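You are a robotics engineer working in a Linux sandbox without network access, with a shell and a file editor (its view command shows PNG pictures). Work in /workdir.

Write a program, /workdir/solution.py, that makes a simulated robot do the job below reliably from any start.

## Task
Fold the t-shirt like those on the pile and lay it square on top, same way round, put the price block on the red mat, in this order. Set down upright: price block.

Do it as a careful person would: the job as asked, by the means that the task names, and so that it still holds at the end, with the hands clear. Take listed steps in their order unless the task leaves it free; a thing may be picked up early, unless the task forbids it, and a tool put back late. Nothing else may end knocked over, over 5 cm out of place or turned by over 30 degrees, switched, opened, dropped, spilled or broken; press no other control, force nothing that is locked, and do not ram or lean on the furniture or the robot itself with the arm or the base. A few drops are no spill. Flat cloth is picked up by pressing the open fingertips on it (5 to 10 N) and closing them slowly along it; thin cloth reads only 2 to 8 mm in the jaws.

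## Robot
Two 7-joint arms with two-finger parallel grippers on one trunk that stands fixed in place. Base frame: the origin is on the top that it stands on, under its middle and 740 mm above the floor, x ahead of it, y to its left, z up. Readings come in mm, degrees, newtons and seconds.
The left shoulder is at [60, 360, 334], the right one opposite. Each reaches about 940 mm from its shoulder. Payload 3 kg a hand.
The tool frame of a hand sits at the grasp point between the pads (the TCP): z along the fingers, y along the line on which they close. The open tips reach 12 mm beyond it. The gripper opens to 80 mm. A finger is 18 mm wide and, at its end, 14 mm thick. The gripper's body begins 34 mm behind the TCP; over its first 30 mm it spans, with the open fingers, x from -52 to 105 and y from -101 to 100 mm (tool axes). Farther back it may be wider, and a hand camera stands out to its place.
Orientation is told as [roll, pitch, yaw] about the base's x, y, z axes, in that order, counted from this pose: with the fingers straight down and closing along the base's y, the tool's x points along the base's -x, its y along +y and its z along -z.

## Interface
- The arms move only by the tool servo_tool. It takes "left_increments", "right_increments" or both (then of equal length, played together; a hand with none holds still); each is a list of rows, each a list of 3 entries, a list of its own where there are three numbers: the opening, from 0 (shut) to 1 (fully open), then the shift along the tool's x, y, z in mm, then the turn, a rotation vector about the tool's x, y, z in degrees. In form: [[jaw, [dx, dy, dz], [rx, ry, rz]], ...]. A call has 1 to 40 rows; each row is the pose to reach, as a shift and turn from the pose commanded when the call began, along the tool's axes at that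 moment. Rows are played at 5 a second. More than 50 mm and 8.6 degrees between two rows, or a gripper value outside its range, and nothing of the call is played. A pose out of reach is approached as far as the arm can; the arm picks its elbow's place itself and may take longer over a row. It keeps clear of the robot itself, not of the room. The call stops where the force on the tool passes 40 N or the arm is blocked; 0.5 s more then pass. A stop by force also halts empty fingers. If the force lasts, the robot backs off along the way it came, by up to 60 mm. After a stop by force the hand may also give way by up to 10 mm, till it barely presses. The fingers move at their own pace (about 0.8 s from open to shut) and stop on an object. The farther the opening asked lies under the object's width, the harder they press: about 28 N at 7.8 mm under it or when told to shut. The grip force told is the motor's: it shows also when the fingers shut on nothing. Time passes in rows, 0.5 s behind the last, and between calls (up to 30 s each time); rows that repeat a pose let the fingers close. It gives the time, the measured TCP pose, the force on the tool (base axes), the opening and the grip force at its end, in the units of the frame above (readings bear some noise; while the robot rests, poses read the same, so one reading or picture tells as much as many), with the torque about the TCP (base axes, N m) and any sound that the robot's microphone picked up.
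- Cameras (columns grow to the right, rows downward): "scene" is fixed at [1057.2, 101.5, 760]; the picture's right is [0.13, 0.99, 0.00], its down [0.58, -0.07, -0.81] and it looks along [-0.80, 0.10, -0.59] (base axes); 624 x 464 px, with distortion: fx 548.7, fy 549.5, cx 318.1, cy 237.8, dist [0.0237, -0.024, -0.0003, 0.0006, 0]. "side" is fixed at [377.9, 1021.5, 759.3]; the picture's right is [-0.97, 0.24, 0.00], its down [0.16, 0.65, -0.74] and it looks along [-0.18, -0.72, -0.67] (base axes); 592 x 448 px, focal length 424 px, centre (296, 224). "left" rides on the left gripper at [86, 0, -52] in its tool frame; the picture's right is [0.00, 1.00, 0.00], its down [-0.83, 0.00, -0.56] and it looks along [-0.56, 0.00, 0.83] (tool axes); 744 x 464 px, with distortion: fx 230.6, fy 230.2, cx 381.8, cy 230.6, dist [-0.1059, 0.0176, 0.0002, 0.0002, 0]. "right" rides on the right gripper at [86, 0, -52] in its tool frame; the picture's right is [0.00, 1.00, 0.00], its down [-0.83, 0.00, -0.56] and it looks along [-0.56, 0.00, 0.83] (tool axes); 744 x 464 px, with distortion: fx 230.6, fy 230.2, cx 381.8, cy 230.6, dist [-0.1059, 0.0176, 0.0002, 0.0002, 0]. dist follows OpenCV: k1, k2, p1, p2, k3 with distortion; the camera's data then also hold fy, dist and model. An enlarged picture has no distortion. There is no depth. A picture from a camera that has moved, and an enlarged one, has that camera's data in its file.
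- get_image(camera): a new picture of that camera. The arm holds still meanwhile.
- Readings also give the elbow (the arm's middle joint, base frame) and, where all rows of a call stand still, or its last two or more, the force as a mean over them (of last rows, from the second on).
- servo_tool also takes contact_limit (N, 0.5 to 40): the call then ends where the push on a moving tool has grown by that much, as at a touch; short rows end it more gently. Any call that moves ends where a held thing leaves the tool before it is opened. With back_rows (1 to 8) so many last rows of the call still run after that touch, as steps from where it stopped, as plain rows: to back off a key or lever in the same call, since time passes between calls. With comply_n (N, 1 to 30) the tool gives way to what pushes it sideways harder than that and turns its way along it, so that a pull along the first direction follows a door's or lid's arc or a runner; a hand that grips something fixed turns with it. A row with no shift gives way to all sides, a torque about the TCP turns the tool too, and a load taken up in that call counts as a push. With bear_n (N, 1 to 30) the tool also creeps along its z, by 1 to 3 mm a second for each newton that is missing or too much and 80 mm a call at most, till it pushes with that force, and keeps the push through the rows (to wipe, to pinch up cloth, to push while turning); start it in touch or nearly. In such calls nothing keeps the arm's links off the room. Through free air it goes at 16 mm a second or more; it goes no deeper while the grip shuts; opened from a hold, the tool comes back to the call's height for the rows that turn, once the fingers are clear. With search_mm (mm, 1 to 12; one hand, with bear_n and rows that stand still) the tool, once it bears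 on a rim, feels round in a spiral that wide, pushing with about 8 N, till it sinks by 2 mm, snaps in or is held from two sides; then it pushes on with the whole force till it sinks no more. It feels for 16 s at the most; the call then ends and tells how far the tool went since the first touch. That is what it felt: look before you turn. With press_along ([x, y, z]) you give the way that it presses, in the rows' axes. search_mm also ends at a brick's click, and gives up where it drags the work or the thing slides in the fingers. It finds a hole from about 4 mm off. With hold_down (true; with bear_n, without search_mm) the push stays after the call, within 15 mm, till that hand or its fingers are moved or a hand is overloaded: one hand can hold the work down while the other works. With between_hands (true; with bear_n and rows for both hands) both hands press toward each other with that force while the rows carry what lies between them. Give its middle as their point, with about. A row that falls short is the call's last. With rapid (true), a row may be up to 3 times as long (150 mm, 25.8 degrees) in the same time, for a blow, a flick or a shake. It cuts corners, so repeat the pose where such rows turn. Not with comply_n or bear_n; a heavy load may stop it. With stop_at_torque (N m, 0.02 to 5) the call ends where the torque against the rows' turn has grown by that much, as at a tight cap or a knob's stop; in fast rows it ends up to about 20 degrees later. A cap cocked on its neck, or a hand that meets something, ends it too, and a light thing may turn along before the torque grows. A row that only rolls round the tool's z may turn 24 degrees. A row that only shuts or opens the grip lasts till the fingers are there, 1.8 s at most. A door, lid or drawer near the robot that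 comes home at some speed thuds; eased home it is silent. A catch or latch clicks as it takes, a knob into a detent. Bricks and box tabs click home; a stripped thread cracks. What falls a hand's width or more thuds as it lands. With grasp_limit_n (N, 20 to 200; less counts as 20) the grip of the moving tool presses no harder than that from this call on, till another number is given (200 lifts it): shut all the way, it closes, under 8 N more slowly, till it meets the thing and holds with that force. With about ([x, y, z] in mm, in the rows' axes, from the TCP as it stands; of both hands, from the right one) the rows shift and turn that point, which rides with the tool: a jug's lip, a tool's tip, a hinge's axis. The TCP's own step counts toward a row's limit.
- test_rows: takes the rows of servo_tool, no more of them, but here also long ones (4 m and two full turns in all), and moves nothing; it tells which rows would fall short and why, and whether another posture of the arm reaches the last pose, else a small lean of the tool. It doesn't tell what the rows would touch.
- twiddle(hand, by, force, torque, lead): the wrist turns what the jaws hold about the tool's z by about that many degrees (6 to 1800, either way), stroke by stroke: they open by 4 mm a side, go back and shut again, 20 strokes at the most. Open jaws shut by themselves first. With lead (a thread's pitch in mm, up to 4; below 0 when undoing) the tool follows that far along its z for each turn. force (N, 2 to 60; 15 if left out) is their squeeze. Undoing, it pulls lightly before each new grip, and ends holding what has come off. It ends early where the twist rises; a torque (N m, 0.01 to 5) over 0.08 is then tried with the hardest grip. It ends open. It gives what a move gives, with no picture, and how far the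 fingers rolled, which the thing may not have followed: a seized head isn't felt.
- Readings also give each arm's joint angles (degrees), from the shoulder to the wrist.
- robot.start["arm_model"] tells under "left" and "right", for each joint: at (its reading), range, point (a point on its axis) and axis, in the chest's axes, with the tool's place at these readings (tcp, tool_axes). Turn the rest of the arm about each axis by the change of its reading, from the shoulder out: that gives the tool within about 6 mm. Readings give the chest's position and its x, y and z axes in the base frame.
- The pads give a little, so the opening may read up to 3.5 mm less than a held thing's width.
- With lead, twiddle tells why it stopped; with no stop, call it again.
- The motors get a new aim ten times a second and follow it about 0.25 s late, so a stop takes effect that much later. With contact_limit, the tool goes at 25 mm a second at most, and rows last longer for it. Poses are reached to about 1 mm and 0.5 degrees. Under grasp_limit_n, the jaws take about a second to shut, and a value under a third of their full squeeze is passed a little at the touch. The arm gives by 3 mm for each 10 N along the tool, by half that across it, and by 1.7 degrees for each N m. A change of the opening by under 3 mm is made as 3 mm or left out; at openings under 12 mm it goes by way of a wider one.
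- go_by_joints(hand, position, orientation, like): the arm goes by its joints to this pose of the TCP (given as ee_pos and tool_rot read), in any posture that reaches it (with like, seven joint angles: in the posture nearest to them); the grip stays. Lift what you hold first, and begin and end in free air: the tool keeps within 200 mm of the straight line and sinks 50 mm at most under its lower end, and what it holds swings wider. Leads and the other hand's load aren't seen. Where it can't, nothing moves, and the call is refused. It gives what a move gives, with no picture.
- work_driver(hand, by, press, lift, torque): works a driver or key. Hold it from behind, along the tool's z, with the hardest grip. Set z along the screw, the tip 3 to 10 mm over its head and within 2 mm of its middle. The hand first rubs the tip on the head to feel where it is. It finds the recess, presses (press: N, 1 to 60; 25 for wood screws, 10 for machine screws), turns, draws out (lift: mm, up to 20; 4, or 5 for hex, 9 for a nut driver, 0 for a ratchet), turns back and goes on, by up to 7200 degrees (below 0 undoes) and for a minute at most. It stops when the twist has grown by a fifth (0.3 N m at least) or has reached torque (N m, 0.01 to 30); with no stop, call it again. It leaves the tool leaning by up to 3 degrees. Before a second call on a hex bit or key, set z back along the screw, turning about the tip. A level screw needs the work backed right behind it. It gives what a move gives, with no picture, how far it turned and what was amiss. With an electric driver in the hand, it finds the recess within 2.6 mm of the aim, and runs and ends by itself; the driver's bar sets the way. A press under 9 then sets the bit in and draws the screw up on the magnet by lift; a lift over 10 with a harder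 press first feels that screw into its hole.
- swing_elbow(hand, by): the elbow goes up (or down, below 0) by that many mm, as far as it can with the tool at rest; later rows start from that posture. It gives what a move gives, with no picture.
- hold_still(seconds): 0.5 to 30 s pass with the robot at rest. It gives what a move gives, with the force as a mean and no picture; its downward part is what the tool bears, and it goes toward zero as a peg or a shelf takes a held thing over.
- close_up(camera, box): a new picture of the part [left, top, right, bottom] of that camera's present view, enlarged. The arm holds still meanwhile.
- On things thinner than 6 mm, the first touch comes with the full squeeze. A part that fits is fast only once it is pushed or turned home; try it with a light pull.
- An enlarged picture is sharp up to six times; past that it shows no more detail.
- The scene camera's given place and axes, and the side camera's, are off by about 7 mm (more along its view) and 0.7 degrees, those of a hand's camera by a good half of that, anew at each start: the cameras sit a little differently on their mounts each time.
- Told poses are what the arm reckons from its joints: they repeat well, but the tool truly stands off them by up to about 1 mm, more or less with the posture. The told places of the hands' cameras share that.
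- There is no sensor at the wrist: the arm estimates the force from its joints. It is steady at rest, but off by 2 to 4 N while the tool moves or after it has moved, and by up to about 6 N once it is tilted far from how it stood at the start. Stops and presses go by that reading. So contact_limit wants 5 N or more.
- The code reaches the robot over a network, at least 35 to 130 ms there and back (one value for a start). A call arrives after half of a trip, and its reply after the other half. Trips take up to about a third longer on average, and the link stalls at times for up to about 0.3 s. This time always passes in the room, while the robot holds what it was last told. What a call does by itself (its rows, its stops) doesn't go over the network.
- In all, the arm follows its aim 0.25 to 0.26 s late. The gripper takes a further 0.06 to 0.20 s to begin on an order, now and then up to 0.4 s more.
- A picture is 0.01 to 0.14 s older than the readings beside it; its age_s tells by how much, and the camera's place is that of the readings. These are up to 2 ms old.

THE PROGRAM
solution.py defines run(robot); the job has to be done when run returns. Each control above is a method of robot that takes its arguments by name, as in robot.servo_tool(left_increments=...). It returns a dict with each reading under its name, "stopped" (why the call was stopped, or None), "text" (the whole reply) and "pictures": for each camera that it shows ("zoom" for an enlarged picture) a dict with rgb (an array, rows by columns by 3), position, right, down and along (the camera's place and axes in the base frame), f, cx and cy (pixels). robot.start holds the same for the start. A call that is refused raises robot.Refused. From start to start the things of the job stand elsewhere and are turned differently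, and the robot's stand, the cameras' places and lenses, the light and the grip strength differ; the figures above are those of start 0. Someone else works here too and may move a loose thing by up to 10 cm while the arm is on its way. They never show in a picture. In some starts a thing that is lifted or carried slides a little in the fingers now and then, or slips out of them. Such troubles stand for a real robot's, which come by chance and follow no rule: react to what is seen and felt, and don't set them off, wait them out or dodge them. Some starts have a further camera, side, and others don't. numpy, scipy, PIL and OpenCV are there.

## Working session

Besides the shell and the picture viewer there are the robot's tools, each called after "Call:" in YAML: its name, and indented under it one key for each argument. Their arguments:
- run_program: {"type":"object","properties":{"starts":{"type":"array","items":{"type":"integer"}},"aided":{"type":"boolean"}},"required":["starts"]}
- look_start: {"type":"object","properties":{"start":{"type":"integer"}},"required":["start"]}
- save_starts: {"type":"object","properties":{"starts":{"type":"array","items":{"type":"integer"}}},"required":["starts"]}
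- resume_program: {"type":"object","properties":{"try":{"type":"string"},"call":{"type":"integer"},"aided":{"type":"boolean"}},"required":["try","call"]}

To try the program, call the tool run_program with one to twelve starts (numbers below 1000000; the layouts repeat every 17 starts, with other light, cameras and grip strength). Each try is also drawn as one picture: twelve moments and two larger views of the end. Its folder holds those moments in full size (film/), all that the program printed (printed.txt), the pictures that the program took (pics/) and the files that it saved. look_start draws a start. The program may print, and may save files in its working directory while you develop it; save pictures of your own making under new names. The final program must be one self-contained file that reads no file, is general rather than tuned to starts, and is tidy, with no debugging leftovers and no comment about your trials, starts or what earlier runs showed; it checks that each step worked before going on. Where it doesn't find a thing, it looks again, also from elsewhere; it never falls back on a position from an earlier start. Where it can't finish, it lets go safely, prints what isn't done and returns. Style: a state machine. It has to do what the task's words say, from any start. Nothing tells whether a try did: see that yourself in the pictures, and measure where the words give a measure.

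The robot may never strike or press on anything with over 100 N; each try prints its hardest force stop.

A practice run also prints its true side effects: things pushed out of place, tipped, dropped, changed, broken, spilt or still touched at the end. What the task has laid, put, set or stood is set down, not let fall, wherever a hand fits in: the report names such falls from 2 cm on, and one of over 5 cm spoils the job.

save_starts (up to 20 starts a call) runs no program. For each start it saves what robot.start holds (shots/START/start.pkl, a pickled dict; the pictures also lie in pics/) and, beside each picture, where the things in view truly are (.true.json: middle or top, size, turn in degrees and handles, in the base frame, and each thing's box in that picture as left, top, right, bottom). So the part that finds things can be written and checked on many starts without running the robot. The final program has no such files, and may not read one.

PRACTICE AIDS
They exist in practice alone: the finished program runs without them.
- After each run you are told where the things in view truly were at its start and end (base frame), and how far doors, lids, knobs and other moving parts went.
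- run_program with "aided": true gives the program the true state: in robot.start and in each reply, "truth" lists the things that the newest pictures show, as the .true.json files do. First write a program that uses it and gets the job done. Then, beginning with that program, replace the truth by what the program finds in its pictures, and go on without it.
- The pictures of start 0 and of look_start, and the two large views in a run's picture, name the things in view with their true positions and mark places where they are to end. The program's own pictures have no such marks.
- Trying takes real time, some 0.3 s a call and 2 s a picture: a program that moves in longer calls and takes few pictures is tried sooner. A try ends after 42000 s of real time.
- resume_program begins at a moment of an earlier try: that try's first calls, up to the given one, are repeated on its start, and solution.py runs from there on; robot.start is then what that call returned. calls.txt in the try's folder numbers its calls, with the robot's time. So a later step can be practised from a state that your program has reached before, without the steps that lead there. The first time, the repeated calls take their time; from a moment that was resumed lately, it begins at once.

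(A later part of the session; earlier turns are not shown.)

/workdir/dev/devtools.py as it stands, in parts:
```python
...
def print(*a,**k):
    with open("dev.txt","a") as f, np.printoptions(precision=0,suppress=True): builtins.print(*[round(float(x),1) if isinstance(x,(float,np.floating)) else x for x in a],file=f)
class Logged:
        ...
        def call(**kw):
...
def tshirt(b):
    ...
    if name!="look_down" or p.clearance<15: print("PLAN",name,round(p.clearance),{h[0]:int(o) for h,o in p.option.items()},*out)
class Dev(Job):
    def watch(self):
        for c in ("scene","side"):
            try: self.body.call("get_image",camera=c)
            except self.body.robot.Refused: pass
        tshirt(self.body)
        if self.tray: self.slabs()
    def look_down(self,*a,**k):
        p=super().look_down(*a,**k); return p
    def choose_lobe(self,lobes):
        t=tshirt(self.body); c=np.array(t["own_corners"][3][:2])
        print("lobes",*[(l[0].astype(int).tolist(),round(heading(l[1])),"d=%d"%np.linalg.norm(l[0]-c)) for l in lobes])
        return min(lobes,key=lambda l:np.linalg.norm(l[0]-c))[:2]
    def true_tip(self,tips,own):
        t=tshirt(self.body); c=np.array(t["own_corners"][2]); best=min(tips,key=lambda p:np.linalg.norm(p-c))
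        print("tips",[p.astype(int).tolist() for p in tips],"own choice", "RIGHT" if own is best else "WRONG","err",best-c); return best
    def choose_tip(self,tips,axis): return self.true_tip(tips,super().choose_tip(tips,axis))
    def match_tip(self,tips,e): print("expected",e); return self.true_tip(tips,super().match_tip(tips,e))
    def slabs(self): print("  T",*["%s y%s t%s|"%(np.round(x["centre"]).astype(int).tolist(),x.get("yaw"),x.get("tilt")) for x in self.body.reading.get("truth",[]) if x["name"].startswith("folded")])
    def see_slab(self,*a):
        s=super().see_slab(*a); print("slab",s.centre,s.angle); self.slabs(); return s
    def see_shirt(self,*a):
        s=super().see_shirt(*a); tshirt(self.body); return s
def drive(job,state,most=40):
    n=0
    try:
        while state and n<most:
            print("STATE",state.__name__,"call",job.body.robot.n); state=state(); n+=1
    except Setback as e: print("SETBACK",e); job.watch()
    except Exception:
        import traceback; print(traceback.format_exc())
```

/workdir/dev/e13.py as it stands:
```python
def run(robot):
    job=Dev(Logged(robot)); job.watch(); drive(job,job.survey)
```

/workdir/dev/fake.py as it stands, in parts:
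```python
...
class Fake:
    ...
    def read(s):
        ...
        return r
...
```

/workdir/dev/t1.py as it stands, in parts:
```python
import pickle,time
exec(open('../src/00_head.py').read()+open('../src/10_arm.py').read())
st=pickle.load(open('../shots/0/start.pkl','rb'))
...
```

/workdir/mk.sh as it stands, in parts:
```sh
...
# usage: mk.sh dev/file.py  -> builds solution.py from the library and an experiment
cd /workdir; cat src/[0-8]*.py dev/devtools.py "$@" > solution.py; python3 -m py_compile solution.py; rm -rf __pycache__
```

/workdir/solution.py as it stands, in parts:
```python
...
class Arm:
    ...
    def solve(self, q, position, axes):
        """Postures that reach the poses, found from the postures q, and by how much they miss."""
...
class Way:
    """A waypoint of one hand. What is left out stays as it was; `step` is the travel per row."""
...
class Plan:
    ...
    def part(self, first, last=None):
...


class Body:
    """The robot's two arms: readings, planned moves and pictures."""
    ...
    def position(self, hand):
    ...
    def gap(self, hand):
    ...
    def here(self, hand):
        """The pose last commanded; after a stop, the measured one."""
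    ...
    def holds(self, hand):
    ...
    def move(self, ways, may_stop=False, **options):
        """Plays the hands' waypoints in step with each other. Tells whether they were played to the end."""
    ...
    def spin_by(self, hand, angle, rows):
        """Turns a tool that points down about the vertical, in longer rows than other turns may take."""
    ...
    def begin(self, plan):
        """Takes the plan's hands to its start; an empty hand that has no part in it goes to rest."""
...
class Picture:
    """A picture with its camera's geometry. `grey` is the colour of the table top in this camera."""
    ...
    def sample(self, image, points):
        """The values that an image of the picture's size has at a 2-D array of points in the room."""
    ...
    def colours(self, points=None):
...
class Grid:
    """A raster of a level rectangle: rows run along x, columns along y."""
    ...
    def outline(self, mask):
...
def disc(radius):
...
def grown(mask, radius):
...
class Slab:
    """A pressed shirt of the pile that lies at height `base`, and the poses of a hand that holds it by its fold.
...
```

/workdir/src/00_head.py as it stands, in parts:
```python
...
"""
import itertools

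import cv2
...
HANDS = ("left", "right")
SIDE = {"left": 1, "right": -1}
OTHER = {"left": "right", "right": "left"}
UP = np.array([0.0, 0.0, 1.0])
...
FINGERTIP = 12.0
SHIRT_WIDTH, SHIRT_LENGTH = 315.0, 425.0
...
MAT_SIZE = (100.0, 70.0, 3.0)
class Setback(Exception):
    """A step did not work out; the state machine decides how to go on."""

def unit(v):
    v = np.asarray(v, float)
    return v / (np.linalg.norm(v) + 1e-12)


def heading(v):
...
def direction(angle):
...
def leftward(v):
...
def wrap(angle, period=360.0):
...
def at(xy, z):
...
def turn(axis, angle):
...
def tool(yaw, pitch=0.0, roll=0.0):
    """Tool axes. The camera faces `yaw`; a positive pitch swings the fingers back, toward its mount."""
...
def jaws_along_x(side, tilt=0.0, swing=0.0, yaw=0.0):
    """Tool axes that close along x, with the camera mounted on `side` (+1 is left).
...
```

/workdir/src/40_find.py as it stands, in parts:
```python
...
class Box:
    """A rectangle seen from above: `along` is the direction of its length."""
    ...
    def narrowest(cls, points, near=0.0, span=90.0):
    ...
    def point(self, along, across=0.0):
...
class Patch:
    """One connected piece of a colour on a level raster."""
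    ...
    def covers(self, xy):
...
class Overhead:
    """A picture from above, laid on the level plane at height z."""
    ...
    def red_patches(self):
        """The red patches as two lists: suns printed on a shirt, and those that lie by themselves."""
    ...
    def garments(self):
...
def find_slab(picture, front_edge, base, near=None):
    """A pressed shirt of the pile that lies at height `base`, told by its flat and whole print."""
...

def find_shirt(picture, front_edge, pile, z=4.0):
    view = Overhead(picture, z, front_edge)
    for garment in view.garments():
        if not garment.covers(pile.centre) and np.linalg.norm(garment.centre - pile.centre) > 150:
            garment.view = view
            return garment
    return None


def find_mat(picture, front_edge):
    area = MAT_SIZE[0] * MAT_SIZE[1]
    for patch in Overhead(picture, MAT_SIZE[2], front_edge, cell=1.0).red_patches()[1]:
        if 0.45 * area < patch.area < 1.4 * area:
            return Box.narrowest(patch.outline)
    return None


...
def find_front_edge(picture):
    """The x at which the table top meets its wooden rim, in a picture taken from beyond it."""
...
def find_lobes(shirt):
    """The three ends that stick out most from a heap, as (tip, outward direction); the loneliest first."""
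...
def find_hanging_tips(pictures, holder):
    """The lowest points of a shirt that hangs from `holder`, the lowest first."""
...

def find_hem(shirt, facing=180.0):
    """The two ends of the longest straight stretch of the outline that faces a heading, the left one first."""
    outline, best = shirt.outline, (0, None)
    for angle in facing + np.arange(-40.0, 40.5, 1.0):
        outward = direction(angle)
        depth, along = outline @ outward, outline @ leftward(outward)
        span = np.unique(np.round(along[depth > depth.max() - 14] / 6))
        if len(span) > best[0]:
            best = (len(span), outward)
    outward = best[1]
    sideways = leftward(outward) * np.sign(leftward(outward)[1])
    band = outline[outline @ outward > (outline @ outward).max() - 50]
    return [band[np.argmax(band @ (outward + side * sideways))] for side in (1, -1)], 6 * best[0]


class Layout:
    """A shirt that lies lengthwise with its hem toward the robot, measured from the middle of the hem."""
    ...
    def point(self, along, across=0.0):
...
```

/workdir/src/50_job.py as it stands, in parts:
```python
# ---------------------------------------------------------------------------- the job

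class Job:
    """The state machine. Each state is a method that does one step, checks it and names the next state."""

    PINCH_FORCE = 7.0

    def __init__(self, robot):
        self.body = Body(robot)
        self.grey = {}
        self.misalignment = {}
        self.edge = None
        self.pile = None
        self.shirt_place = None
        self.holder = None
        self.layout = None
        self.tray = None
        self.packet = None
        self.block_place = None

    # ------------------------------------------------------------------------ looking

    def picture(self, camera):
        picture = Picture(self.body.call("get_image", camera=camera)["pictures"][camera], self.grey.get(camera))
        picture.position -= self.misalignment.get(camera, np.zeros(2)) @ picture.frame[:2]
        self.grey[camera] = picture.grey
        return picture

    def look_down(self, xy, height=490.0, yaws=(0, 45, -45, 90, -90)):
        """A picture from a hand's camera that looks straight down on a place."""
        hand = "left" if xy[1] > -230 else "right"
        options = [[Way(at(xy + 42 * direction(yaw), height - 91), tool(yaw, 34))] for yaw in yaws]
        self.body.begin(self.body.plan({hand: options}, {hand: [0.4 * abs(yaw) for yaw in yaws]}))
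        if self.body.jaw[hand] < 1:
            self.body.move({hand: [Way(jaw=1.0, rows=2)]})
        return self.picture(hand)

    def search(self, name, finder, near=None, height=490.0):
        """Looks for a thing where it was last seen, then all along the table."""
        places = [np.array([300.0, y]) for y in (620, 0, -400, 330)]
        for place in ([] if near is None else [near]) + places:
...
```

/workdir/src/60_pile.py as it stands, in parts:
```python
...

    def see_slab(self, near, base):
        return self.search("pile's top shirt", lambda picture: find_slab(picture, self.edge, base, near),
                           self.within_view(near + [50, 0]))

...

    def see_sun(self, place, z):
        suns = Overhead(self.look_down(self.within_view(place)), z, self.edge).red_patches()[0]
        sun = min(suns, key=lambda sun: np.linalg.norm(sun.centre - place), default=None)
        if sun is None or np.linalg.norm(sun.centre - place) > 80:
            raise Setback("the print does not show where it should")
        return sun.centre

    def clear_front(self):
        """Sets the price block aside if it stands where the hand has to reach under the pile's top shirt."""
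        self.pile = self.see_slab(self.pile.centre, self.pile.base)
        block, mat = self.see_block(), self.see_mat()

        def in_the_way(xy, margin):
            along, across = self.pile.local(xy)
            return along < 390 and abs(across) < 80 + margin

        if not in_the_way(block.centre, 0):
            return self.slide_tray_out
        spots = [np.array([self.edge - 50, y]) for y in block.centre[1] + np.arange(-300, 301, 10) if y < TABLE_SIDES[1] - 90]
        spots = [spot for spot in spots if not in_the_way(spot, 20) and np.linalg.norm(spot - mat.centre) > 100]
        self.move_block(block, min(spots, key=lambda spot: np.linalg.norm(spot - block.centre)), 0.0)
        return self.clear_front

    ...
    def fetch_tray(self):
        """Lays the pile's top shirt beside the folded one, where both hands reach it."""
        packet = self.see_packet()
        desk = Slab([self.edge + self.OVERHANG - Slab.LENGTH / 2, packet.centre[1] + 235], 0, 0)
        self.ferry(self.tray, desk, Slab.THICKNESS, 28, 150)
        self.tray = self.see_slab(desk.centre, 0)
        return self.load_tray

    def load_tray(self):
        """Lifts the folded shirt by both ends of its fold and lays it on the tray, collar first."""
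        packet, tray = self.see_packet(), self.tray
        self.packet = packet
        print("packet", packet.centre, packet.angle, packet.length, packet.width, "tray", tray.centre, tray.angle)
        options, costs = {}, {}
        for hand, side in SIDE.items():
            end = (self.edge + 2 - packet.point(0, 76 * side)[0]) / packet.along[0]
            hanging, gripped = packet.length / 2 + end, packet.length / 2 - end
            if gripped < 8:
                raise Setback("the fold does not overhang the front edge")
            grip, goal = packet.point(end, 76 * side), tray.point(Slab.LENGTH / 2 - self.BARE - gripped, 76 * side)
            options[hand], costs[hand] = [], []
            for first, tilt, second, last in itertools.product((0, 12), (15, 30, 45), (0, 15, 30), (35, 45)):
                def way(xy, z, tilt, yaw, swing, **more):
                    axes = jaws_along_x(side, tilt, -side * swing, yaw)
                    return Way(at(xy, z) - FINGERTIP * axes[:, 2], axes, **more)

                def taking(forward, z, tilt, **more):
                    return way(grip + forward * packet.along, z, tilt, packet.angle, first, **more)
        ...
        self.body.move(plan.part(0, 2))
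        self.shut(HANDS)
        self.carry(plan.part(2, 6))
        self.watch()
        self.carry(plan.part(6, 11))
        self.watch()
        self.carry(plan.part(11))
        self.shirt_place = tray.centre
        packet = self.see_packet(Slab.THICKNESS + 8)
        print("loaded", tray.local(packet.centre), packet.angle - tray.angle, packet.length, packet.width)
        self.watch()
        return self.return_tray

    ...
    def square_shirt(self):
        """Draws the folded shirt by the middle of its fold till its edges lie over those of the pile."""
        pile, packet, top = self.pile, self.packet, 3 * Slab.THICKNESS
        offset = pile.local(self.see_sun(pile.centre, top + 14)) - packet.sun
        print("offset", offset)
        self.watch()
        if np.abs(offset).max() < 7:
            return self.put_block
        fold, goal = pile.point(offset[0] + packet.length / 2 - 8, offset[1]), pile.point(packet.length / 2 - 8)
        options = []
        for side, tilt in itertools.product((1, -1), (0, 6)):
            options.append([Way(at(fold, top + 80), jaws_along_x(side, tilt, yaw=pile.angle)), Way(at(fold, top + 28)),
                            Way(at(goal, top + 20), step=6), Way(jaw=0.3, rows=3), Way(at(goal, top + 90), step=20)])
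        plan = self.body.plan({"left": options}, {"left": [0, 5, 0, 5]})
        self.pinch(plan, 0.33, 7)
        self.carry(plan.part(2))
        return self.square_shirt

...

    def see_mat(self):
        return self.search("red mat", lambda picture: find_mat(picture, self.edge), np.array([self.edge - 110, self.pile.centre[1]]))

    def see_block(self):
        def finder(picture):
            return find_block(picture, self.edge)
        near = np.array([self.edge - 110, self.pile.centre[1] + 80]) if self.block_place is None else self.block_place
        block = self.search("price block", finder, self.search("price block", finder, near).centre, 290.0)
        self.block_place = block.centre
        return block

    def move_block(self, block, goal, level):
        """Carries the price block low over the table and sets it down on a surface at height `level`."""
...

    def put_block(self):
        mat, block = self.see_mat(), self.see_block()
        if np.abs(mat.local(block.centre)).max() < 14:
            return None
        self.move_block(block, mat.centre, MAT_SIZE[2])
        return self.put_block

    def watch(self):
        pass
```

View /tmp/s.png

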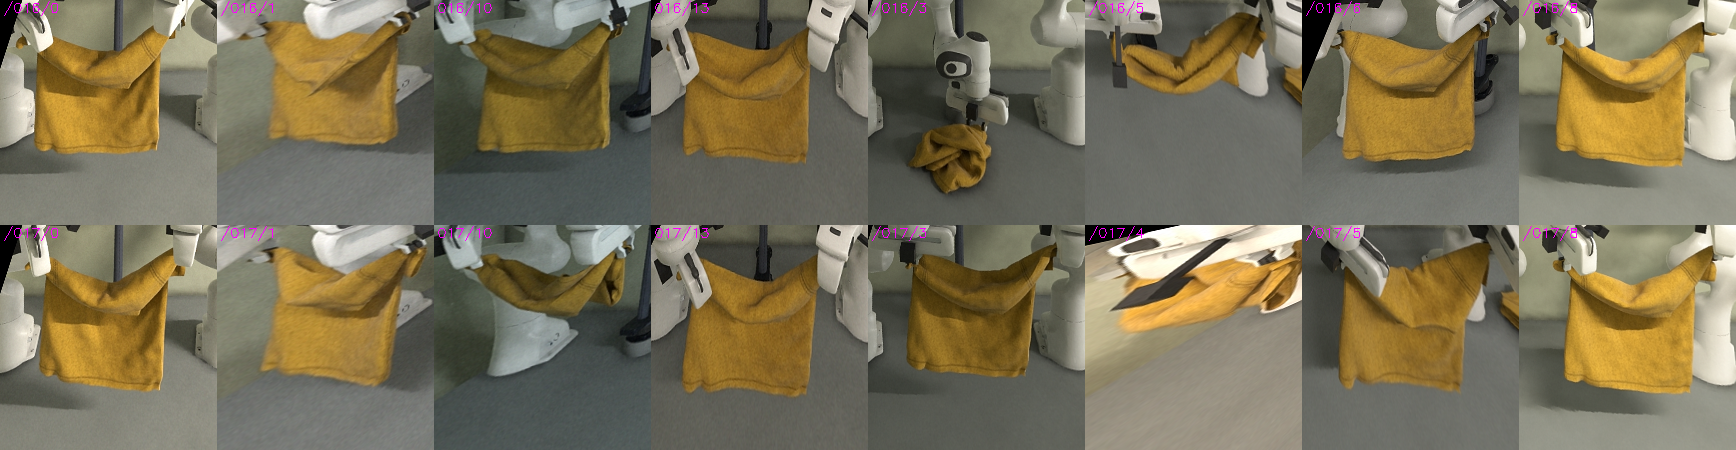

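```bash
cd /workdir && cp src/50_job.py dev/old_50_job.py && python3 - <<'E'
p='src/40_find.py'; s=open(p).read()
a=s.index("def find_shirt("); b=s.index("def find_mat(")
s=s[:a]+'''def find_shirt(picture, front_edge, slabs, z):
    """The largest garment that is none of the given pressed shirts."""
    view = Overhead(picture, z, front_edge)
    for garment in view.garments():
        if not any(garment.covers(slab.centre) or np.linalg.norm(garment.centre - slab.centre) < 130 for slab in slabs):
            garment.view = view
            garment.sun = next((sun for sun in view.red_patches()[0] if garment.covers(sun.centre)), None)
            return garment
    return None


'''+s[b:]
s=s.replace('''def find_hem(shirt''','''def hangs_open(picture, middle):
    """Whether a shirt's body hangs down between two hands; `middle` is the point midway between them."""
    x, y = np.meshgrid(np.arange(-45, 46, 10), np.arange(-70, 71, 14))
    points = middle + np.dstack([x, y, np.full(x.shape, -230)])
    return (picture.sample(picture.colours().cloth, points) > 0.5).any(1).mean() > 0.55


def find_hem(shirt''')
s+='''class Packet(Box):
    """A folded shirt seen from above: `along` runs from the collar to the fold."""

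    def __init__(self, shirt):
        super().__init__(shirt.outline, Box.narrowest(shirt.outline, 0.0, 20.0).angle)
        local = self.local(shirt.grid.xy[shirt.mask])
        self.fullness = shirt.area / (self.length * self.width)
        self.sides = np.percentile(local[:, 1], [2, 98]) + [-3.6, 3.6]
        self.sun = None if shirt.sun is None else self.local(shirt.sun.centre)
        self.sun_area = 0.0 if shirt.sun is None else shirt.sun.area
        light = shirt.view.colours.brightness
        plain = ~grown(~shirt.mask | ~shirt.view.colours.yellow, 3)
        self.creased = np.mean(light[plain] < 0.8 * cv2.morphologyEx(light, cv2.MORPH_CLOSE, disc(7))[plain])


'''
open(p,'w').write(s)

open('src/50_job.py','w').write('''# ---------------------------------------------------------------------------- the job

class Job:
    """The state machine. Each state is a method that does one step, checks it and names the next state."""

    PINCH_FORCE = 7.0
    CREASE = 85.0

    def __init__(self, robot):
        self.body = Body(robot)
        self.grey, self.misalignment = {}, {}
        self.edge = self.pile = self.mat = self.tray = None
        self.shirt_place, self.block_place = np.array([280.0, 0.0]), None
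        self.holder, self.swaps, self.misses, self.hanging = None, 0, 0, 0.0
        self.layout = self.packet = None
        self.tries = collections.Counter()

    # ------------------------------------------------------------------------ looking

    def picture(self, camera):
        picture = Picture(self.body.call("get_image", camera=camera)["pictures"][camera], self.grey.get(camera))
        picture.position -= self.misalignment.get(camera, np.zeros(2)) @ picture.frame[:2]
        self.grey[camera] = picture.grey
        return picture

    def look_down(self, xy, height=490.0, yaws=(0, 45, -45, 90, -90)):
        """A picture from a hand's camera that looks straight down on a place."""
        hand = "left" if xy[1] > -230 else "right"
        options = [[Way(at(xy + 42 * direction(yaw), height - 91), tool(yaw, 34))] for yaw in yaws]
        self.body.begin(self.body.plan({hand: options}, {hand: [0.4 * abs(yaw) for yaw in yaws]}))
        if self.body.jaw[hand] < 1:
            self.body.move({hand: [Way(jaw=1.0, rows=2)]})
        return self.picture(hand)

    def search(self, name, finder, near=None, height=490.0):
        """Looks for a thing where it was last seen, then all along the table."""
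        places = [np.array([300.0, y]) for y in (620, 0, -400, 330)]
        for place in ([] if near is None else [near]) + places:
            found = finder(self.look_down(place, height if place is near else 490.0))
            if found is not None and np.linalg.norm(self.within_view(found.centre) - place) > 0.3 * height:
                found = finder(self.look_down(self.within_view(found.centre), height))
            if found is not None:
                return found
        raise Setback("the %s was not found" % name)

    @staticmethod
    def within_view(xy):
        return np.array([max(xy[0], 170.0), xy[1]])

    def see_shirt(self, z=4.0, on_tray=False):
        slabs = [self.pile] + ([] if on_tray or self.tray is None else [self.tray])
        shirt = self.search("shirt", lambda picture: find_shirt(picture, self.edge, slabs, z), self.shirt_place)
        self.shirt_place = np.array([np.clip(shirt.centre[0], 260, 400), shirt.centre[1]])
        return shirt

    def see_slab(self, near, base):
        return self.search("pile's top shirt", lambda picture: find_slab(picture, self.edge, base, near),
                           self.within_view(near + [50, 0]))

    # ------------------------------------------------------------------------ gripping

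    def shut(self, hands, slowly=False, **options):
        """Shuts the grippers and checks that each has something in it."""
        for _ in range(4):
            ways = {hand: [Way(jaw=self.body.jaw[hand] / 2 * slowly), Way(jaw=0, rows=1 if slowly else 2)] for hand in hands}
            if self.body.move(ways, may_stop=True, **options) and min(map(self.body.grip, hands)) > 2.5:
                break
        if not all(map(self.body.holds, hands)):
            raise Missed("the fingers shut on nothing")

    def pinch(self, plan, opening=0.4, lift=14):
        """Begins a plan whose second waypoint lies just above flat cloth, and pinches the cloth up there."""
        self.body.begin(plan)
        self.body.move({hand: [Way(ways[1].position + 20 * UP, jaw=opening), Way(ways[1].position, step=20)]
                        for hand, ways in plan.ways.items()})
        self.body.move({hand: [Way(rows=5)] for hand in plan.ways}, bear_n=self.PINCH_FORCE)
        self.shut(list(plan.ways), slowly=True, bear_n=self.PINCH_FORCE)
        self.carry({hand: [Way(self.body.position(hand) + lift * UP, step=14)] for hand in plan.ways}, Missed)

    def carry(self, ways, failure=Setback):
        """Moves hands that hold something, and checks that those that stay shut still hold it."""
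        self.body.move(ways)
        if any(self.body.jaw[hand] == 0 and not self.body.holds(hand) for hand in ways):
            raise failure("it slipped out of the fingers")

    def let_go(self):
        """Lowers what the hands hold, opens them and draws them back."""
        body = self.body
        lowered = {hand: [Way([np.clip(body.position(hand)[0], 290, self.edge - 70), body.position(hand)[1], 70], step=30)]
                   for hand in HANDS if body.holds(hand) and body.position(hand)[2] > 130}
        if lowered:
            body.move(lowered, may_stop=True)
        busy = [hand for hand in HANDS if body.jaw[hand] == 0 or body.position(hand)[2] < 130]
        if busy:
            body.move({hand: [Way(jaw=max(body.jaw[hand], body.gap(hand) / 80 + 0.3) if body.gap(hand) < 56 else 1.0, rows=3)]
                       for hand in busy}, may_stop=True)
            back = {hand: body.position(hand) - 50 * body.axes(hand)[:, 2] for hand in busy}
            body.move({hand: [Way(p, step=20), Way(at(p, max(p[2], 150)))] for hand, p in back.items()}, may_stop=True)
        self.holder = None

    # ------------------------------------------------------------------------ states: getting to know the table

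    def survey(self):
        self.look_down(np.array([300.0, -400.0]))
        self.look_down(np.array([300.0, 330.0]))
        self.edge = self.body.room.front_edge = self.measure_front_edge()
        self.align_camera()
        self.pile = self.search("pile", lambda picture: find_slab(picture, self.edge, 2 * Slab.THICKNESS))
        return self.lift_sleeve

    def measure_front_edge(self):
        for y in (0.0, 300.0, -200.0):
            seen = find_front_edge(self.look_down(np.array([610.0, y]), 260))
            if seen is not None:
                return self.feel_front_edge(seen, 250.0)
        raise Setback("the table's front edge was not found")

    def feel_front_edge(self, seen, y):
        """Touches the table's rim with the side of the shut fingers."""
        start = np.array([seen + 9 + 16, y, FINGERTIP - 14])
        self.body.room.front_edge = seen
        self.body.begin(self.body.plan({"left": [[Way(start + [10, 0, 90], tool(0))]]}))
        self.body.move({"left": [Way(jaw=0), Way(start, step=25), Way(rows=2)]})
        touched = not self.body.move({"left": [Way(start - [30, 0, 0], step=1.6)]}, may_stop=True, contact_limit=7)
        felt = self.body.position("left")[0] - 9
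        print("edge seen", seen, "felt", felt, touched)
        self.body.move({"left": [Way(start), Way(start + [0, 0, 90], jaw=1.0)]})
        return felt if touched and abs(felt - seen) < 13 else seen

    def align_camera(self):
        """Finds the mat, and from two views of it half a turn apart, how the left camera sits on its mount."""
        def finder(picture):
            return find_mat(picture, self.edge)

        self.mat = self.search("red mat", finder)
        pictures = [self.look_down(self.mat.centre, yaws=[yaw]) for yaw in (90, -90)]
        first, second = map(finder, pictures)
        if first and second:
            turned = pictures[0].frame[:2, :2] - pictures[1].frame[:2, :2]
            self.misalignment["left"] = np.linalg.solve(turned.T, first.centre - second.centre)
            self.mat.centre = (first.centre + second.centre) / 2

    # ------------------------------------------------------------------------ states: from the heap to a flat shirt

    @staticmethod
    def hanging_place(hand):
        return np.array([350.0, 140.0 * SIDE[hand], 690.0])

    def lift(self, hand, tip, outward, swaps):
        """Takes the shirt just inside a point of its outline and lets it hang from there."""
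        spot, goal, options, costs = tip - 24 * outward, self.hanging_place(hand), [], []
        for yaw, pitch in itertools.product((0, 180, 25, -25, 155, -155, 45, -45, 135, -135), (0, 15, -15, 28, -28)):
            axes = tool(heading(outward) + yaw, pitch)
            touch = at(spot, 2.5 + 0.15 * abs(pitch)) - FINGERTIP * axes[:, 2]
            options.append([Way(touch + 85 * UP, axes), Way(touch + 16 * UP, jaw=0.5), Way(touch, step=8),
                            Way(at(spot + 0.3 * (goal[:2] - spot), 200)), Way(goal, tool(heading(outward) + yaw))])
            costs.append(0.4 * abs(wrap(yaw, 180)) + 0.5 * abs(pitch))
        plan = self.body.plan({hand: options}, {hand: costs})
        self.body.begin(plan)
        self.body.move(plan.part(1, 3))
        self.shut([hand])
        self.holder, self.swaps, self.misses = hand, swaps, 0
        self.carry(plan.part(3))
        return self.take_tip

    def lift_sleeve(self):
        """Takes the end that sticks out of the heap by itself, which is likeliest to be a sleeve."""
        return self.lift("right", *find_lobes(self.see_shirt(10.0))[0], 0)

    def start_over(self):
        """Takes a shirt that lies wrong by a corner, from which changing hands leads to a sleeve."""
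        shirt = self.see_shirt(8.0)
        folded = shirt.sun is not None and shirt.area < 52000
        side = 1 if shirt.sun is None else -1
        outward = direction(180 - 35 * side)
        tip = shirt.outline[np.argmax(shirt.outline @ outward)]
        return self.lift("right" if folded else "left", tip, outward, 2 if folded else 1)

    def see_tips(self, hand, backward=False):
        """Looks at the hanging shirt from three places with the free hand's camera."""
        side, holder = SIDE[hand], self.body.position(self.holder)
        places = [(215, 140, 35), (120, 215, 18), (0, 240, 0)][::-1 if backward else 1]
        ways = [Way(at(holder[:2] + [x, side * y], holder[2] - 420), tool(-side * (90 + a), -75), 1.0)
                for x, y, a in places]
        placed = [hand] if backward else []
        plan = self.body.plan({hand: [ways]}, placed=placed)
        if not placed:
            self.body.begin(plan)
        pictures = []
        for way in ways:
            if np.linalg.norm(way.position - self.body.position(hand)) > 10 or self.body.jaw[hand] < 1:
                self.body.move({hand: [way]})
            pictures.append(self.picture(hand))
        tips = find_hanging_tips(pictures, holder)
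        if not tips:
            raise Setback("the hanging shirt was not seen")
        return tips

    def spin(self, hand, angle):
        """Turns a hanging shirt about the vertical, whichever way round the wrist allows."""
        axes, angles = self.body.here(hand).axes, (angle, angle - 360 * np.sign(angle))
        options = [[Way(axes=turn(UP, a * k / 8) @ axes) for k in range(1, 9)] for a in angles]
        plan = self.body.plan({hand: options}, {hand: [0.05 * abs(a) for a in angles]}, placed=[hand])
        steps = int(abs(angles[plan.option[hand]]) / 20) + 1
        self.body.spin_by(hand, angles[plan.option[hand]], steps)

    def choose_tip(self, tips, axis):
        """To change hands, the lowest tip; else the other sleeve, which hangs nearer the middle than the hem does."""
        if self.swaps:
            return tips[0]
        ranked = sorted(tips, key=lambda tip: tip[2] + np.linalg.norm(tip[:2] - axis))
        return ranked[min(self.misses // 2, len(ranked) - 1)]

    def match_tip(self, tips, expected):
        return min(tips, key=lambda tip: np.linalg.norm(tip - expected))

    @staticmethod
    def free_side(tip, tips, axis):
        """The heading from which a tip can be reached past the others."""
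        away = sum((unit((tip - other)[:2]) for other in tips if other is not tip), np.zeros(2))
        return heading(unit(away) + unit(tip[:2] - axis))

    def take_tip(self):
        """The free hand takes one of the hanging shirt's low tips."""
        hand = OTHER[self.holder]
        side, axis = SIDE[hand], self.body.position(self.holder)[:2]
        tips = self.see_tips(hand)
        tip = self.choose_tip(tips, axis)
        free_side = self.free_side(tip, tips, axis)
        if abs(wrap(free_side - 75 * side)) > 30 and np.linalg.norm(tip[:2] - axis) + 40 * len(tips) > 80:
            angle = wrap(75 * side - free_side)
            self.spin(self.holder, angle)
            expected = at(axis, 0) + turn(UP, angle) @ (tip - at(axis, 0))
            tips = self.see_tips(hand, backward=True)
            tip = self.match_tip(tips, expected)
            free_side = self.free_side(tip, tips, axis)
        self.hanging = self.body.position(self.holder)[2] - tip[2]
        goal, options = tip + 14 * UP, []
        bearings = side * np.array([45, 60, 75, 90, 105])
        for bearing in bearings:
            axes = tool(bearing + 180, -80)
            options.append([Way(goal - 110 * axes[:, 2], axes, 0.8), Way(goal, step=25)])
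        plan = self.body.plan({hand: options}, {hand: 0.4 * np.abs(wrap(bearings - free_side))}, placed=[hand])
        self.body.move(plan.ways)
        try:
            self.shut([hand])
        except Missed:
            self.body.move({hand: [Way(jaw=0.8, rows=2), plan.ways[hand][0]]})
            return self.take_tip
        return self.spread_hem

    def hang_from(self, hand):
        """The other hand lets go, and this one lifts the shirt to where it hangs free."""
        free, axes = OTHER[hand], self.body.here(hand).axes
        self.body.move({free: [Way(jaw=1.0, rows=3), Way(self.body.position(free) + [0, 70 * SIDE[free], 40])]})
        twists = (0, 40, -40, 80, -80)
        options = [[Way(self.hanging_place(hand), tool(heading(axes[:, 1]) - 90 + twist))] for twist in twists]
        self.holder = hand
        self.carry(self.body.plan({hand: options}, {hand: 0.1 * np.abs(twists)}, placed=[hand]).ways)
        return self.take_tip

    def spread_hem(self):
        """Holds the shirt out and, if it hangs from both sleeves, drags it down so that the hem lies free."""
        near, far, half = 172.0, min(self.edge - 55, 410), min(180.0, self.hanging / 2 - 22)
        shift, options, costs = 20 * SIDE[OTHER[self.holder]], {}, {}
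        for hand, side in SIDE.items():
            upright = tool(heading(self.body.here(hand).axes[:, 1]) - 90)
            options[hand], costs[hand] = [], []
            for twist, tilt in itertools.product((0, -40, 40, -80, 80), (30, 45, 60)):
                def axes(share):
                    return turn([0, 1, 0], share * tilt) @ turn(UP, twist) @ upright
                y, lift = half * side + shift, 0 if hand == self.holder else 24
                options[hand].append([
                    Way([340, y, 440 + lift], axes(0.4)), Way([near, y, 385 + lift], axes(1), step=35),
                    Way([near, y, 330 + lift], step=25), Way([near + 85, y, 250 + lift], step=25),
                    Way([near + 175, y, 168 + lift], axes(0.5), step=25), Way([far, y, 115], axes(0.3), step=25),
                    Way([far - 8, 0.92 * y, 55], axes(0.2), step=25), Way(jaw=0.6, rows=2), Way([far + 12, 0.92 * y, 170])])
                costs[hand].append(0.15 * abs(twist) + 0.1 * tilt)
        plan = self.body.plan(options, costs, placed=HANDS)
        self.body.move(plan.part(0, 1))
        holding = [hand for hand in HANDS if self.body.holds(hand)]
        if len(holding) < 2:
            if not holding:
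                raise Setback("the shirt slipped out of the fingers")
            return self.hang_from(holding[0])
        if self.swaps or self.misses > 2:
            self.swaps, self.misses = max(self.swaps - 1, 0), 0
            return self.hang_from(OTHER[self.holder])
        self.watch()
        if not hangs_open(self.picture("scene"), np.array([340, shift, 440])):
            self.misses += 1
            return self.hang_from(self.holder)
        self.carry(plan.part(1))
        self.holder, self.shirt_place = None, np.array([300.0, 0.0])
        return self.lay_flat

    def lay_flat(self):
        """Lifts the shirt by its hem corners and draws it over the front edge, toward the robot."""
        shirt = self.see_shirt()
        corners, straight = find_hem(shirt)
        print("hem", corners, straight, np.linalg.norm(corners[0] - corners[1]), shirt.area, shirt.sun and shirt.sun.area)
        if straight < 190 or not 235 < np.linalg.norm(corners[0] - corners[1]) < 345:
            raise Setback("the hem does not lie free")
        across = unit(corners[0] - corners[1])
        inward, yaw = -leftward(across), heading(across) - 90
        edge, options, costs = self.edge, {}, {}
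        for (hand, side), corner in zip(SIDE.items(), corners):
            spot, y, end = corner - 22 * side * across + 22 * inward, 134 * side, edge - 338
            options[hand], costs[hand] = [], []
            for first, last in itertools.product((0, 8, 15), (15, 25, 35)):
                options[hand].append([
                    Way(at(spot, 65), jaws_along_x(side, first, yaw=yaw)), Way(at(spot, 22 + 0.35 * first)),
                    Way([max(spot[0] + 60, edge - 140), (y + spot[1]) / 2, 170]),
                    Way([edge - 80, y, 330], jaws_along_x(side)), Way([edge - 30, y, 470]), Way([edge + 60, y, 450]),
                    Way([edge + 60, y, 250]), Way([edge + 10, y, 80]),
                    Way([edge - 100, y, 45], jaws_along_x(side, last), step=35), Way([end, y, 22 + 0.4 * last], step=30),
                    Way(jaw=0.4, rows=3), Way([end + 10, y, 62], jaws_along_x(side, 40)), Way([end + 140, y, 130])])
                costs[hand].append(first + 0.2 * last)
        plan = self.body.plan(options, costs)
        self.pinch(plan)
        self.carry(plan.part(2, 6))
        self.carry(plan.part(6))
        self.shirt_place = np.array([edge - 130, 0.0])
        return self.measure_shirt

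    # ------------------------------------------------------------------------ states: folding

    def measure_shirt(self):
        shirt = self.see_shirt()
        layout = self.layout = Layout(shirt)
        print("flat", layout.hem, heading(layout.along), layout.widths.min(), layout.widths.max(), layout.length)
        if shirt.sun is not None:
            raise Setback("the shirt lies with its print up")
        if layout.widths.min() < SHIRT_WIDTH - 40 or layout.length < SHIRT_LENGTH - 45:
            return self.lay_flat
        return self.fold_left_side

    def fold_left_side(self):
        self.fold_side("left", self.tries[self.fold_left_side])
        return self.fold_right_side

    def fold_right_side(self):
        self.fold_side("right", self.tries[self.fold_right_side])
        return self.fold_in_half

    def sleeve_spot(self, side):
        layout = self.layout
        stations = np.arange(280.0, min(335.0, self.edge - 40 - layout.hem[0]), 4.0)
        reach = ndimage.minimum_filter1d([layout.reach(side, along) for along in stations], 5)
        best = np.argmax(reach - 0.15 * np.abs(stations - 315))
        return stations[best], reach[best] - 16

    def fold_side(self, own, attempt):
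        """Two hands, one at the hem and one at the sleeve, turn a side over toward the middle."""
        layout, side = self.layout, SIDE[own]
        near = max(22.0, 105 - layout.hem[0]) + 10 * ((attempt - 1) % 3)
        spots = {OTHER[own]: (near, layout.reach(side, near) - 14 - 3 * ((attempt - 1) % 3)), own: self.sleeve_spot(side)}
        options, costs = {}, {}
        for hand, (along, out) in spots.items():
            radius, options[hand], costs[hand] = out - self.CREASE, [], []
            for yaw, pitch, lean in itertools.product((0, 180), (0, -12, 12, -22, 22), (20, 0)):
                axes, spot = tool(heading(layout.along) + yaw, pitch), layout.point(along, side * out)
                ways = [Way(at(spot, 70), axes), Way(at(spot, 22))]
                for angle in range(30, 181, 30):
                    x, z = direction(angle)
                    leaning = turn(at(layout.along, 0), side * lean * max(-x, 0)) @ axes
                    tip = at(layout.point(along, side * (self.CREASE + radius * x)), 6 + 0.85 * radius * z + (8 + lean / 3) * (angle > 140))
                    ways.append(Way(tip - FINGERTIP * leaning[:, 2], leaning, step=20))
                end = ways[-1].position - at(15 * side * layout.across, 0)
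                ways += [Way(jaw=0.4, rows=3), Way(end + 10 * UP, step=12), Way(end + at(10 * layout.along, 50), axes),
                         Way(end + at(90 * layout.along, 90))]
                options[hand].append(ways)
                costs[hand].append(0.3 * abs(pitch) - 0.5 * lean)
        plan = self.body.plan(options, costs)
        self.pinch(plan)
        self.carry(plan.part(2))

    def fold_in_half(self):
        """Takes the shoulders where they overhang the front edge and folds them back onto the hem."""
        strip = Layout(self.see_shirt(8.0))
        print("strip", strip.hem, heading(strip.along), strip.length, *[np.array([strip.reach(s, a) for a in range(10, 400, 35)]) for s in (1, -1)])
        edge, yaw = self.edge, heading(strip.along)
        crease, options, costs = edge + 12, {}, {}
        for hand, side in SIDE.items():
            gripped = (edge - strip.point(0, 68 * side)[0]) / strip.along[0]
            radius, end = gripped - 184, crease - (214 - (SHIRT_LENGTH + 5 - gripped))
            start = strip.point(gripped, 68 * side)
            shift = 68 * side * strip.across[0]
            options[hand], costs[hand] = [], []
            for last, swing in itertools.product((-25, -12, 0, 12), (0, 8, 16)):
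                def way(x, z, tilt, **more):
                    axes = jaws_along_x(side, tilt, -side * swing, yaw)
                    return Way(at(start + (x - edge) * strip.along, z) - FINGERTIP * axes[:, 2], axes, **more)
                ways = [way(edge + 45, 30, 62, jaw=1.0), way(edge + 2, 4, 62, step=15), way(edge + 40, 32, 50, step=20)]
                for angle, tilt, share in ((28, 35, 1.0), (55, 30, 0.96), (80, 25, 0.92), (105, 15, 0.88), (130, 10, 0.86)):
                    x, z = share * radius * direction(angle)
                    ways.append(way(crease + shift + x, 10 + z, min(tilt, last + 25) if angle > 100 else tilt, step=30))
                end_x = end + shift
                ways += [way(end_x + 18, 75, last, step=25), way(end_x, 32, last, step=15), Way(jaw=0.5, rows=3),
                         way(end_x - 22, 42, last, step=10), way(end_x - 22, 100, last), way(end_x + 50, 160, last)]
                options[hand].append(ways)
                costs[hand].append(0.3 * (last + 25) + 0.6 * swing)
        plan = self.body.plan(options, costs)
        self.body.begin(plan)
        self.body.move(plan.part(0, 2))
        self.shut(HANDS)
        self.carry(plan.part(2, 6))
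        self.watch()
        self.carry(plan.part(6, 10))
        self.carry(plan.part(10))
        self.shirt_place = np.array([edge - 80, strip.point(400)[1]])
        return self.check_packet

    def see_packet(self, z=12.0, on_tray=False):
        packet = Packet(self.see_shirt(z, on_tray))
        print("packet", packet.centre, packet.angle, packet.length, packet.width, packet.sides, "full", 100 * packet.fullness, "sun", packet.sun, packet.sun_area, "creased", 100 * packet.creased)
        return packet

    def check_packet(self):
        packet = self.packet = self.see_packet()
        if packet.sun is None or packet.width > 235 or not 170 < packet.length < 250:
            raise Setback("the shirt is not folded neatly")
        return self.clear_front

''')
p='src/00_head.py'; s=open(p).read()
s=s.replace("import itertools\n","import collections\nimport itertools\n").replace('''def unit(v):''','''class Missed(Setback):
    """A grip took nothing, and all lies as it did."""


def unit(v):''')
open(p,'w').write(s)

p='src/60_pile.py'; s=open(p).read()
a=s.index("    def see_slab("); b=s.index("    def see_sun(")
s=s[:a]+s[b:]
s=s.replace("block, mat = self.see_block(), self.see_mat()","block = self.see_block()").replace("np.linalg.norm(spot - mat.centre)","np.linalg.norm(spot - self.mat.centre)")
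s=s.replace('''        packet = self.see_packet()
        desk = Slab([self.edge + self.OVERHANG - Slab.LENGTH / 2, packet.centre[1] + 235], 0, 0)''','''        desk = Slab([self.edge + self.OVERHANG - Slab.LENGTH / 2, self.packet.centre[1] + 235], 0, 0)''')
s=s.replace('''        packet, tray = self.see_packet(), self.tray
        self.packet = packet
        print("packet", packet.centre, packet.angle, packet.length, packet.width, "tray", tray.centre, tray.angle)
''','''        packet, tray = self.packet, self.tray
''')
s=s.replace("end = (self.edge + 2 - packet.point(0, 76 * side)[0])","across = packet.sides.mean() + 70 * side\n            end = (self.edge + 2 - packet.point(0, across)[0])").replace("packet.point(end, 76 * side), tray.point(Slab.LENGTH / 2 - self.BARE - gripped, 76 * side)","packet.point(end, across), tray.point(Slab.LENGTH / 2 - self.BARE - gripped, 70 * side)")
s=s.replace('''        packet = self.see_packet(Slab.THICKNESS + 8)
        print("loaded", tray.local(packet.centre), packet.angle - tray.angle, packet.length, packet.width)
''','''        self.see_packet(Slab.THICKNESS + 10, True)
''')
s=s.replace("top + 14)) - packet.sun","top + 14)) - packet.sun + [0, packet.sides.mean()]")
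a=s.index("    def see_mat("); b=s.index("    def see_block(")
s=s[:a]+s[b:]
a=s.index("    def put_block(")
s=s[:a]+'''    def put_block(self):
        block = self.see_block()
        if np.abs(self.mat.local(block.centre)).max() < 12:
            return None
        self.move_block(block, self.mat.centre, MAT_SIZE[2])
        return self.put_block

    # ------------------------------------------------------------------------ the machine

    MOST_TRIES, MOST_RESTARTS = 14, 2

    def after(self, state, setback):
        """The state that follows a setback, once the hands are empty and clear."""
        print("SETBACK", state.__name__, setback)
        self.watch()
        self.let_go()
        cloth = (self.lift_sleeve, self.start_over, self.take_tip, self.spread_hem, self.lay_flat, self.measure_shirt,
                 self.fold_left_side, self.fold_right_side, self.fold_in_half, self.check_packet)
        if isinstance(setback, Missed):
            return state
        if state in cloth and self.tries[self.start_over] < self.MOST_RESTARTS:
            return self.start_over
        return None

    def run(self):
        state = self.survey
        while state is not None and self.tries[state] < self.MOST_TRIES:
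            print("STATE", state.__name__, "call", self.body.robot.n)
            self.tries[state] += 1
            try:
                state = state()
            except Setback as setback:
                state = self.after(state, setback)

    def watch(self):
        pass

'''
open(p,'w').write(s)

p='dev/devtools.py'; s=open(p).read()
a=s.index("class Dev(Job):")
s=s[:a]+'''class Dev(Job):
    def watch(self):
        for c in ("scene","side"):
            try: self.body.call("get_image",camera=c)
            except self.body.robot.Refused: pass
        tshirt(self.body)
        if self.tray: self.slabs()
    def slabs(self): print("  T",*["%s y%s t%s|"%(np.round(x["centre"]).astype(int).tolist(),x.get("yaw"),x.get("tilt")) for x in self.body.reading.get("truth",[]) if x["name"].startswith("folded")])
    def see_slab(self,*a):
        s=super().see_slab(*a); print("slab",s.centre,s.angle); self.slabs(); return s
    def named(self,p):
        t=tshirt(self.body)
        if not t: return ""
        d=np.linalg.norm(np.array(t["own_corners"])[:,:len(p)]-p,axis=1); return "%s(%d)"%(("hem0","hem1","sleeve2","sleeve3")[d.argmin()],d.min())
    def lift(self,hand,tip,*a): print("LIFT",hand,tip,self.named(tip),a[-1]); return super().lift(hand,tip,*a)
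    def choose_tip(self,tips,axis):
        t=super().choose_tip(tips,axis); print("TIPS holder",self.named(self.body.position(self.holder)),[p.astype(int).tolist() for p in tips],"took",t,self.named(t)); return t
    def match_tip(self,tips,e):
        t=super().match_tip(tips,e); print("MATCH",e,[p.astype(int).tolist() for p in tips],"took",t,self.named(t)); return t
    def see_shirt(self,*a):
        s=super().see_shirt(*a); tshirt(self.body); return s
def drive(job,state,most=40):
    n=0
    try:
        while state and n<most:
            print("STATE",state.__name__,"call",job.body.robot.n); job.tries[state]+=1; state=state(); n+=1
    except Setback as e: print("SETBACK",e); job.watch()
    except Exception:
        import traceback; print(traceback.format_exc())
'''
open(p,'w').write(s)
open('dev/e13.py','w').write('''def run(robot):
    job=Dev(Logged(robot)); job.MOST_RESTARTS=1; job.MOST_TRIES=5
    try: job.run()
    except Exception:
        import traceback; print(traceback.format_exc())
    print("END"); job.watch()
''')
open('dev/fakeA.py','w').write('''"""fakeA.py N EDGE: runs the cloth states with made-up sightings, to check the kinematics"""
from fake import *
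from piles import layout
G={}; exec(open('/workdir/solution.py').read(),G); G['print']=lambda *a:print('   ',*a) if a[0]=='PLAN' else 0; g=type('g',(),G)
n=int(sys.argv[1]); edge=float(sys.argv[2]); L=layout(n or 17); os.chdir('/tmp')
f=Fake(G,n); f.room.front_edge=edge; job=g.Job(f); job.edge=job.body.room.front_edge=edge
def rect(c,a,l,w):
    v=g.direction(a); u=g.leftward(v); return np.array([np.array(c)+i*l/2*v+j*w/2*u for i,j in ((1,1),(1,-1),(-1,-1),(-1,1))])
def patch(*polys,sun=None):
    grid=g.Grid((0,600),(-650,400)); m=np.zeros(grid.xy.shape[:2],np.uint8)
    for p in polys: g.cv2.fillPoly(m,[((p-grid.origin)/2)[:,::-1].astype(np.int32)],1)
    p=g.Patch(grid,m>0); p.sun=sun; return p
job.pile=g.Slab(L['pile']['centre'][:2],L['pile']['yaw']-90,42)
t=L['yellow t-shirt']; c=np.array(t['centre'][:2]); s3=np.array(t['own_corners'][3][:2]); o=g.unit(s3-c)
G['find_lobes']=lambda *a:[(s3+32*o,o)]
def tips(p,h):
    s=g.SIDE[g.OTHER[job.holder]]; return [h+[-30,-30*s,-430],h+[40,-60*s,-420]] if len(p)==3 and not job.__dict__.pop('spun',0) else [h+[20,45*s,-430],h+[-40,20*s,-420]]
G['find_hanging_tips']=tips
sp=job.spin
def spin(*a): job.spun=1; sp(*a)
job.spin=spin
ok=iter([False,True,True,True,True]); G['hangs_open']=lambda *a:next(ok)
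hem=edge-338-30
strip=patch(rect((hem+205,0),0,410,176)); packet=patch(rect((edge+22-109,0),0,218,180),sun=1)
shapes={'lift_sleeve':patch(rect(c,0,200,220)),'lay_flat':patch(rect((280,-20),-8,200,295)),'measure_shirt':patch(rect((hem+200,0),0,400,298),rect((hem+310,0),0,120,405)),'fold_in_half':strip}
def go(state,stop):
    while state!=stop:
        G['find_shirt']=lambda *a,k=state.__name__:shapes[k]
        job.tries[state]+=1; state=state()
go(job.lift_sleeve,job.check_packet)
for shapes['start_over'] in (strip,packet):
    print('restart'); go(job.start_over,job.lay_flat)
''')
E
./mk.sh dev/e13.py; cd dev; python3 fakeA.py 1 432 > /tmp/a.txt 2>&1 & python3 fakeA.py 8 482 > /tmp/b.txt 2>&1; wait; for f in /tmp/a.txt /tmp/b.txt; do sed "s/PLAN//; s/  */ /g" $f | tr '\n' '|' | cut -c1-2600; echo; echo; done
```

```text
 lift 35 {'r': 0}| see_tips 24 {'l': 0}| spin 35 {'r': 0}| see_tips 24 {'l': 0}| take_tip 35 {'l': 0}| spread_hem 32 {'l': 8, 'r': 2}| hang_from 35 {'r': 0}| see_tips 24 {'l': 0}| spin 15 {'r': 0} r.joint7=14@[349, -139, 689]| see_tips 24 {'l': 0}| take_tip 35 {'l': 0}| spread_hem 29 {'l': 1, 'r': 8}| lay_flat 0 {'l': 0, 'r': 6} l.joint4=1@[218, 113, 65] r.joint4=3@[184, -135, 64]| !! clearance {'left': 1, 'between': 132}| !! clearance {'right': 4, 'between': 86}| !! clearance {'left': 5, 'right': 10, 'between': 104}| !! clearance {'left': 10, 'right': 18, 'between': 104}| !! clearance {'left': 10, 'right': 18, 'between': 104}| !! clearance {'left': 6, 'right': 12, 'between': 109}| !! clearance {'left': 5, 'right': 9, 'between': 112}| !! clearance {'left': 7, 'right': 6, 'between': 73}| fold_side 19 {'r': 16, 'l': 4} between=19@[474, -38, 121]| fold_side 19 {'l': 16, 'r': 12} between=19@[199, -16, 121]| fold_in_half 32 {'l': 10, 'r': 11}|restart| lift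 16 {'l': 28}| see_tips 24 {'r': 0}| spin 35 {'l': 1}| see_tips 24 {'r': 0}| take_tip 35 {'r': 0}| spread_hem 24 {'l': 0, 'r': 3}| hang_from 35 {'r': 0}| see_tips 24 {'l': 0}| spin 35 {'r': 0}| see_tips 24 {'l': 0}| take_tip 35 {'l': 0}| spread_hem 32 {'l': 8, 'r': 0}|restart| lift 35 {'r': 6}| see_tips 24 {'l': 0}| spin 35 {'r': 0}| see_tips 24 {'l': 0}| take_tip 35 {'l': 0}| spread_hem 32 {'l': 8, 'r': 8}| hang_from 35 {'l': 0}| see_tips 24 {'r': 0}| spin 35 {'l': 0}| see_tips 24 {'r': 0}| take_tip 35 {'r': 0}| spread_hem 32 {'l': 0, 'r': 5}| hang_from 35 {'r': 0}| see_tips 24 {'l': 0}| spin 35 {'r': 0}| see_tips 24 {'l': 0}| take_tip 35 {'l': 0}| spread_hem 32 {'l': 8, 'r': 0}|


 lift 35 {'r': 0}| see_tips 24 {'l': 0}| spin 35 {'r': 0}| see_tips 24 {'l': 0}| take_tip 35 {'l': 0}| spread_hem 26 {'l': 0, 'r': 0}| hang_from 35 {'r': 0}| see_tips 24 {'l': 0}| spin 0 {'r': 0} r.joint7=0@[350, -140, 689]| !! clearance {'right': 0, 'between': 348}| see_tips 24 {'l': 0}| take_tip 35 {'l': 0}| spread_hem 28 {'l': 1, 'r': 13}| lay_flat -1 {'l': 0, 'r': 6} l.joint4=0@[218, 113, 64] r.joint4=3@[184, -135, 65]| !! clearance {'left': 1, 'between': 133}| !! clearance {'right': 4, 'between': 86}| !! clearance {'left': 5, 'right': 10, 'between': 104}| !! clearance {'left': 9, 'right': 18, 'between': 104}| !! clearance {'left': 9, 'right': 18, 'between': 104}| !! clearance {'left': 6, 'right': 12, 'between': 109}| !! clearance {'left': 7, 'right': 11, 'between': 111}| !! clearance {'left': 10, 'right': 9, 'between': 88}| fold_side 30 {'r': 12, 'l': 0}| fold_side 30 {'l': 12, 'r': 10}| fold_in_half 21 {'l': 7, 'r': 7} between=21@[321, 69, 111]|restart| lift 29 {'l': 8}| see_tips 24 {'r': 0}| spin 0 {'l': 0} l.joint7=0@[350, 140, 689]| !! clearance {'left': 0, 'between': 369}| see_tips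 24 {'r': 0}| take_tip 35 {'r': 0}| spread_hem 23 {'l': 10, 'r': 0}| hang_from 35 {'r': 0}| see_tips 24 {'l': 0}| spin 35 {'r': 0}| see_tips 24 {'l': 0}| take_tip 35 {'l': 0}| spread_hem 26 {'l': 0, 'r': 0}|restart| lift 35 {'r': 5}| see_tips 24 {'l': 0}| spin 14 {'r': 0} r.joint7=13@[350, -139, 689]| see_tips 24 {'l': 0}| take_tip 35 {'l': 0}| spread_hem 24 {'l': 0, 'r': 6}| hang_from 35 {'l': 0}| see_tips 24 {'r': 0}| spin 35 {'l': 0}| see_tips 24 {'r': 0}| take_tip 35 {'r': 0}| spread_hem 26 {'l': 0, 'r': 0}| hang_from 35 {'r': 0}| see_tips 24 {'l': 0}| spin 35 {'r': 0}| see_tips 24 {'l': 0}| take_tip 35 {'l': 0}| spread_hem 26 {'l': 0, 'r': 0}|
```

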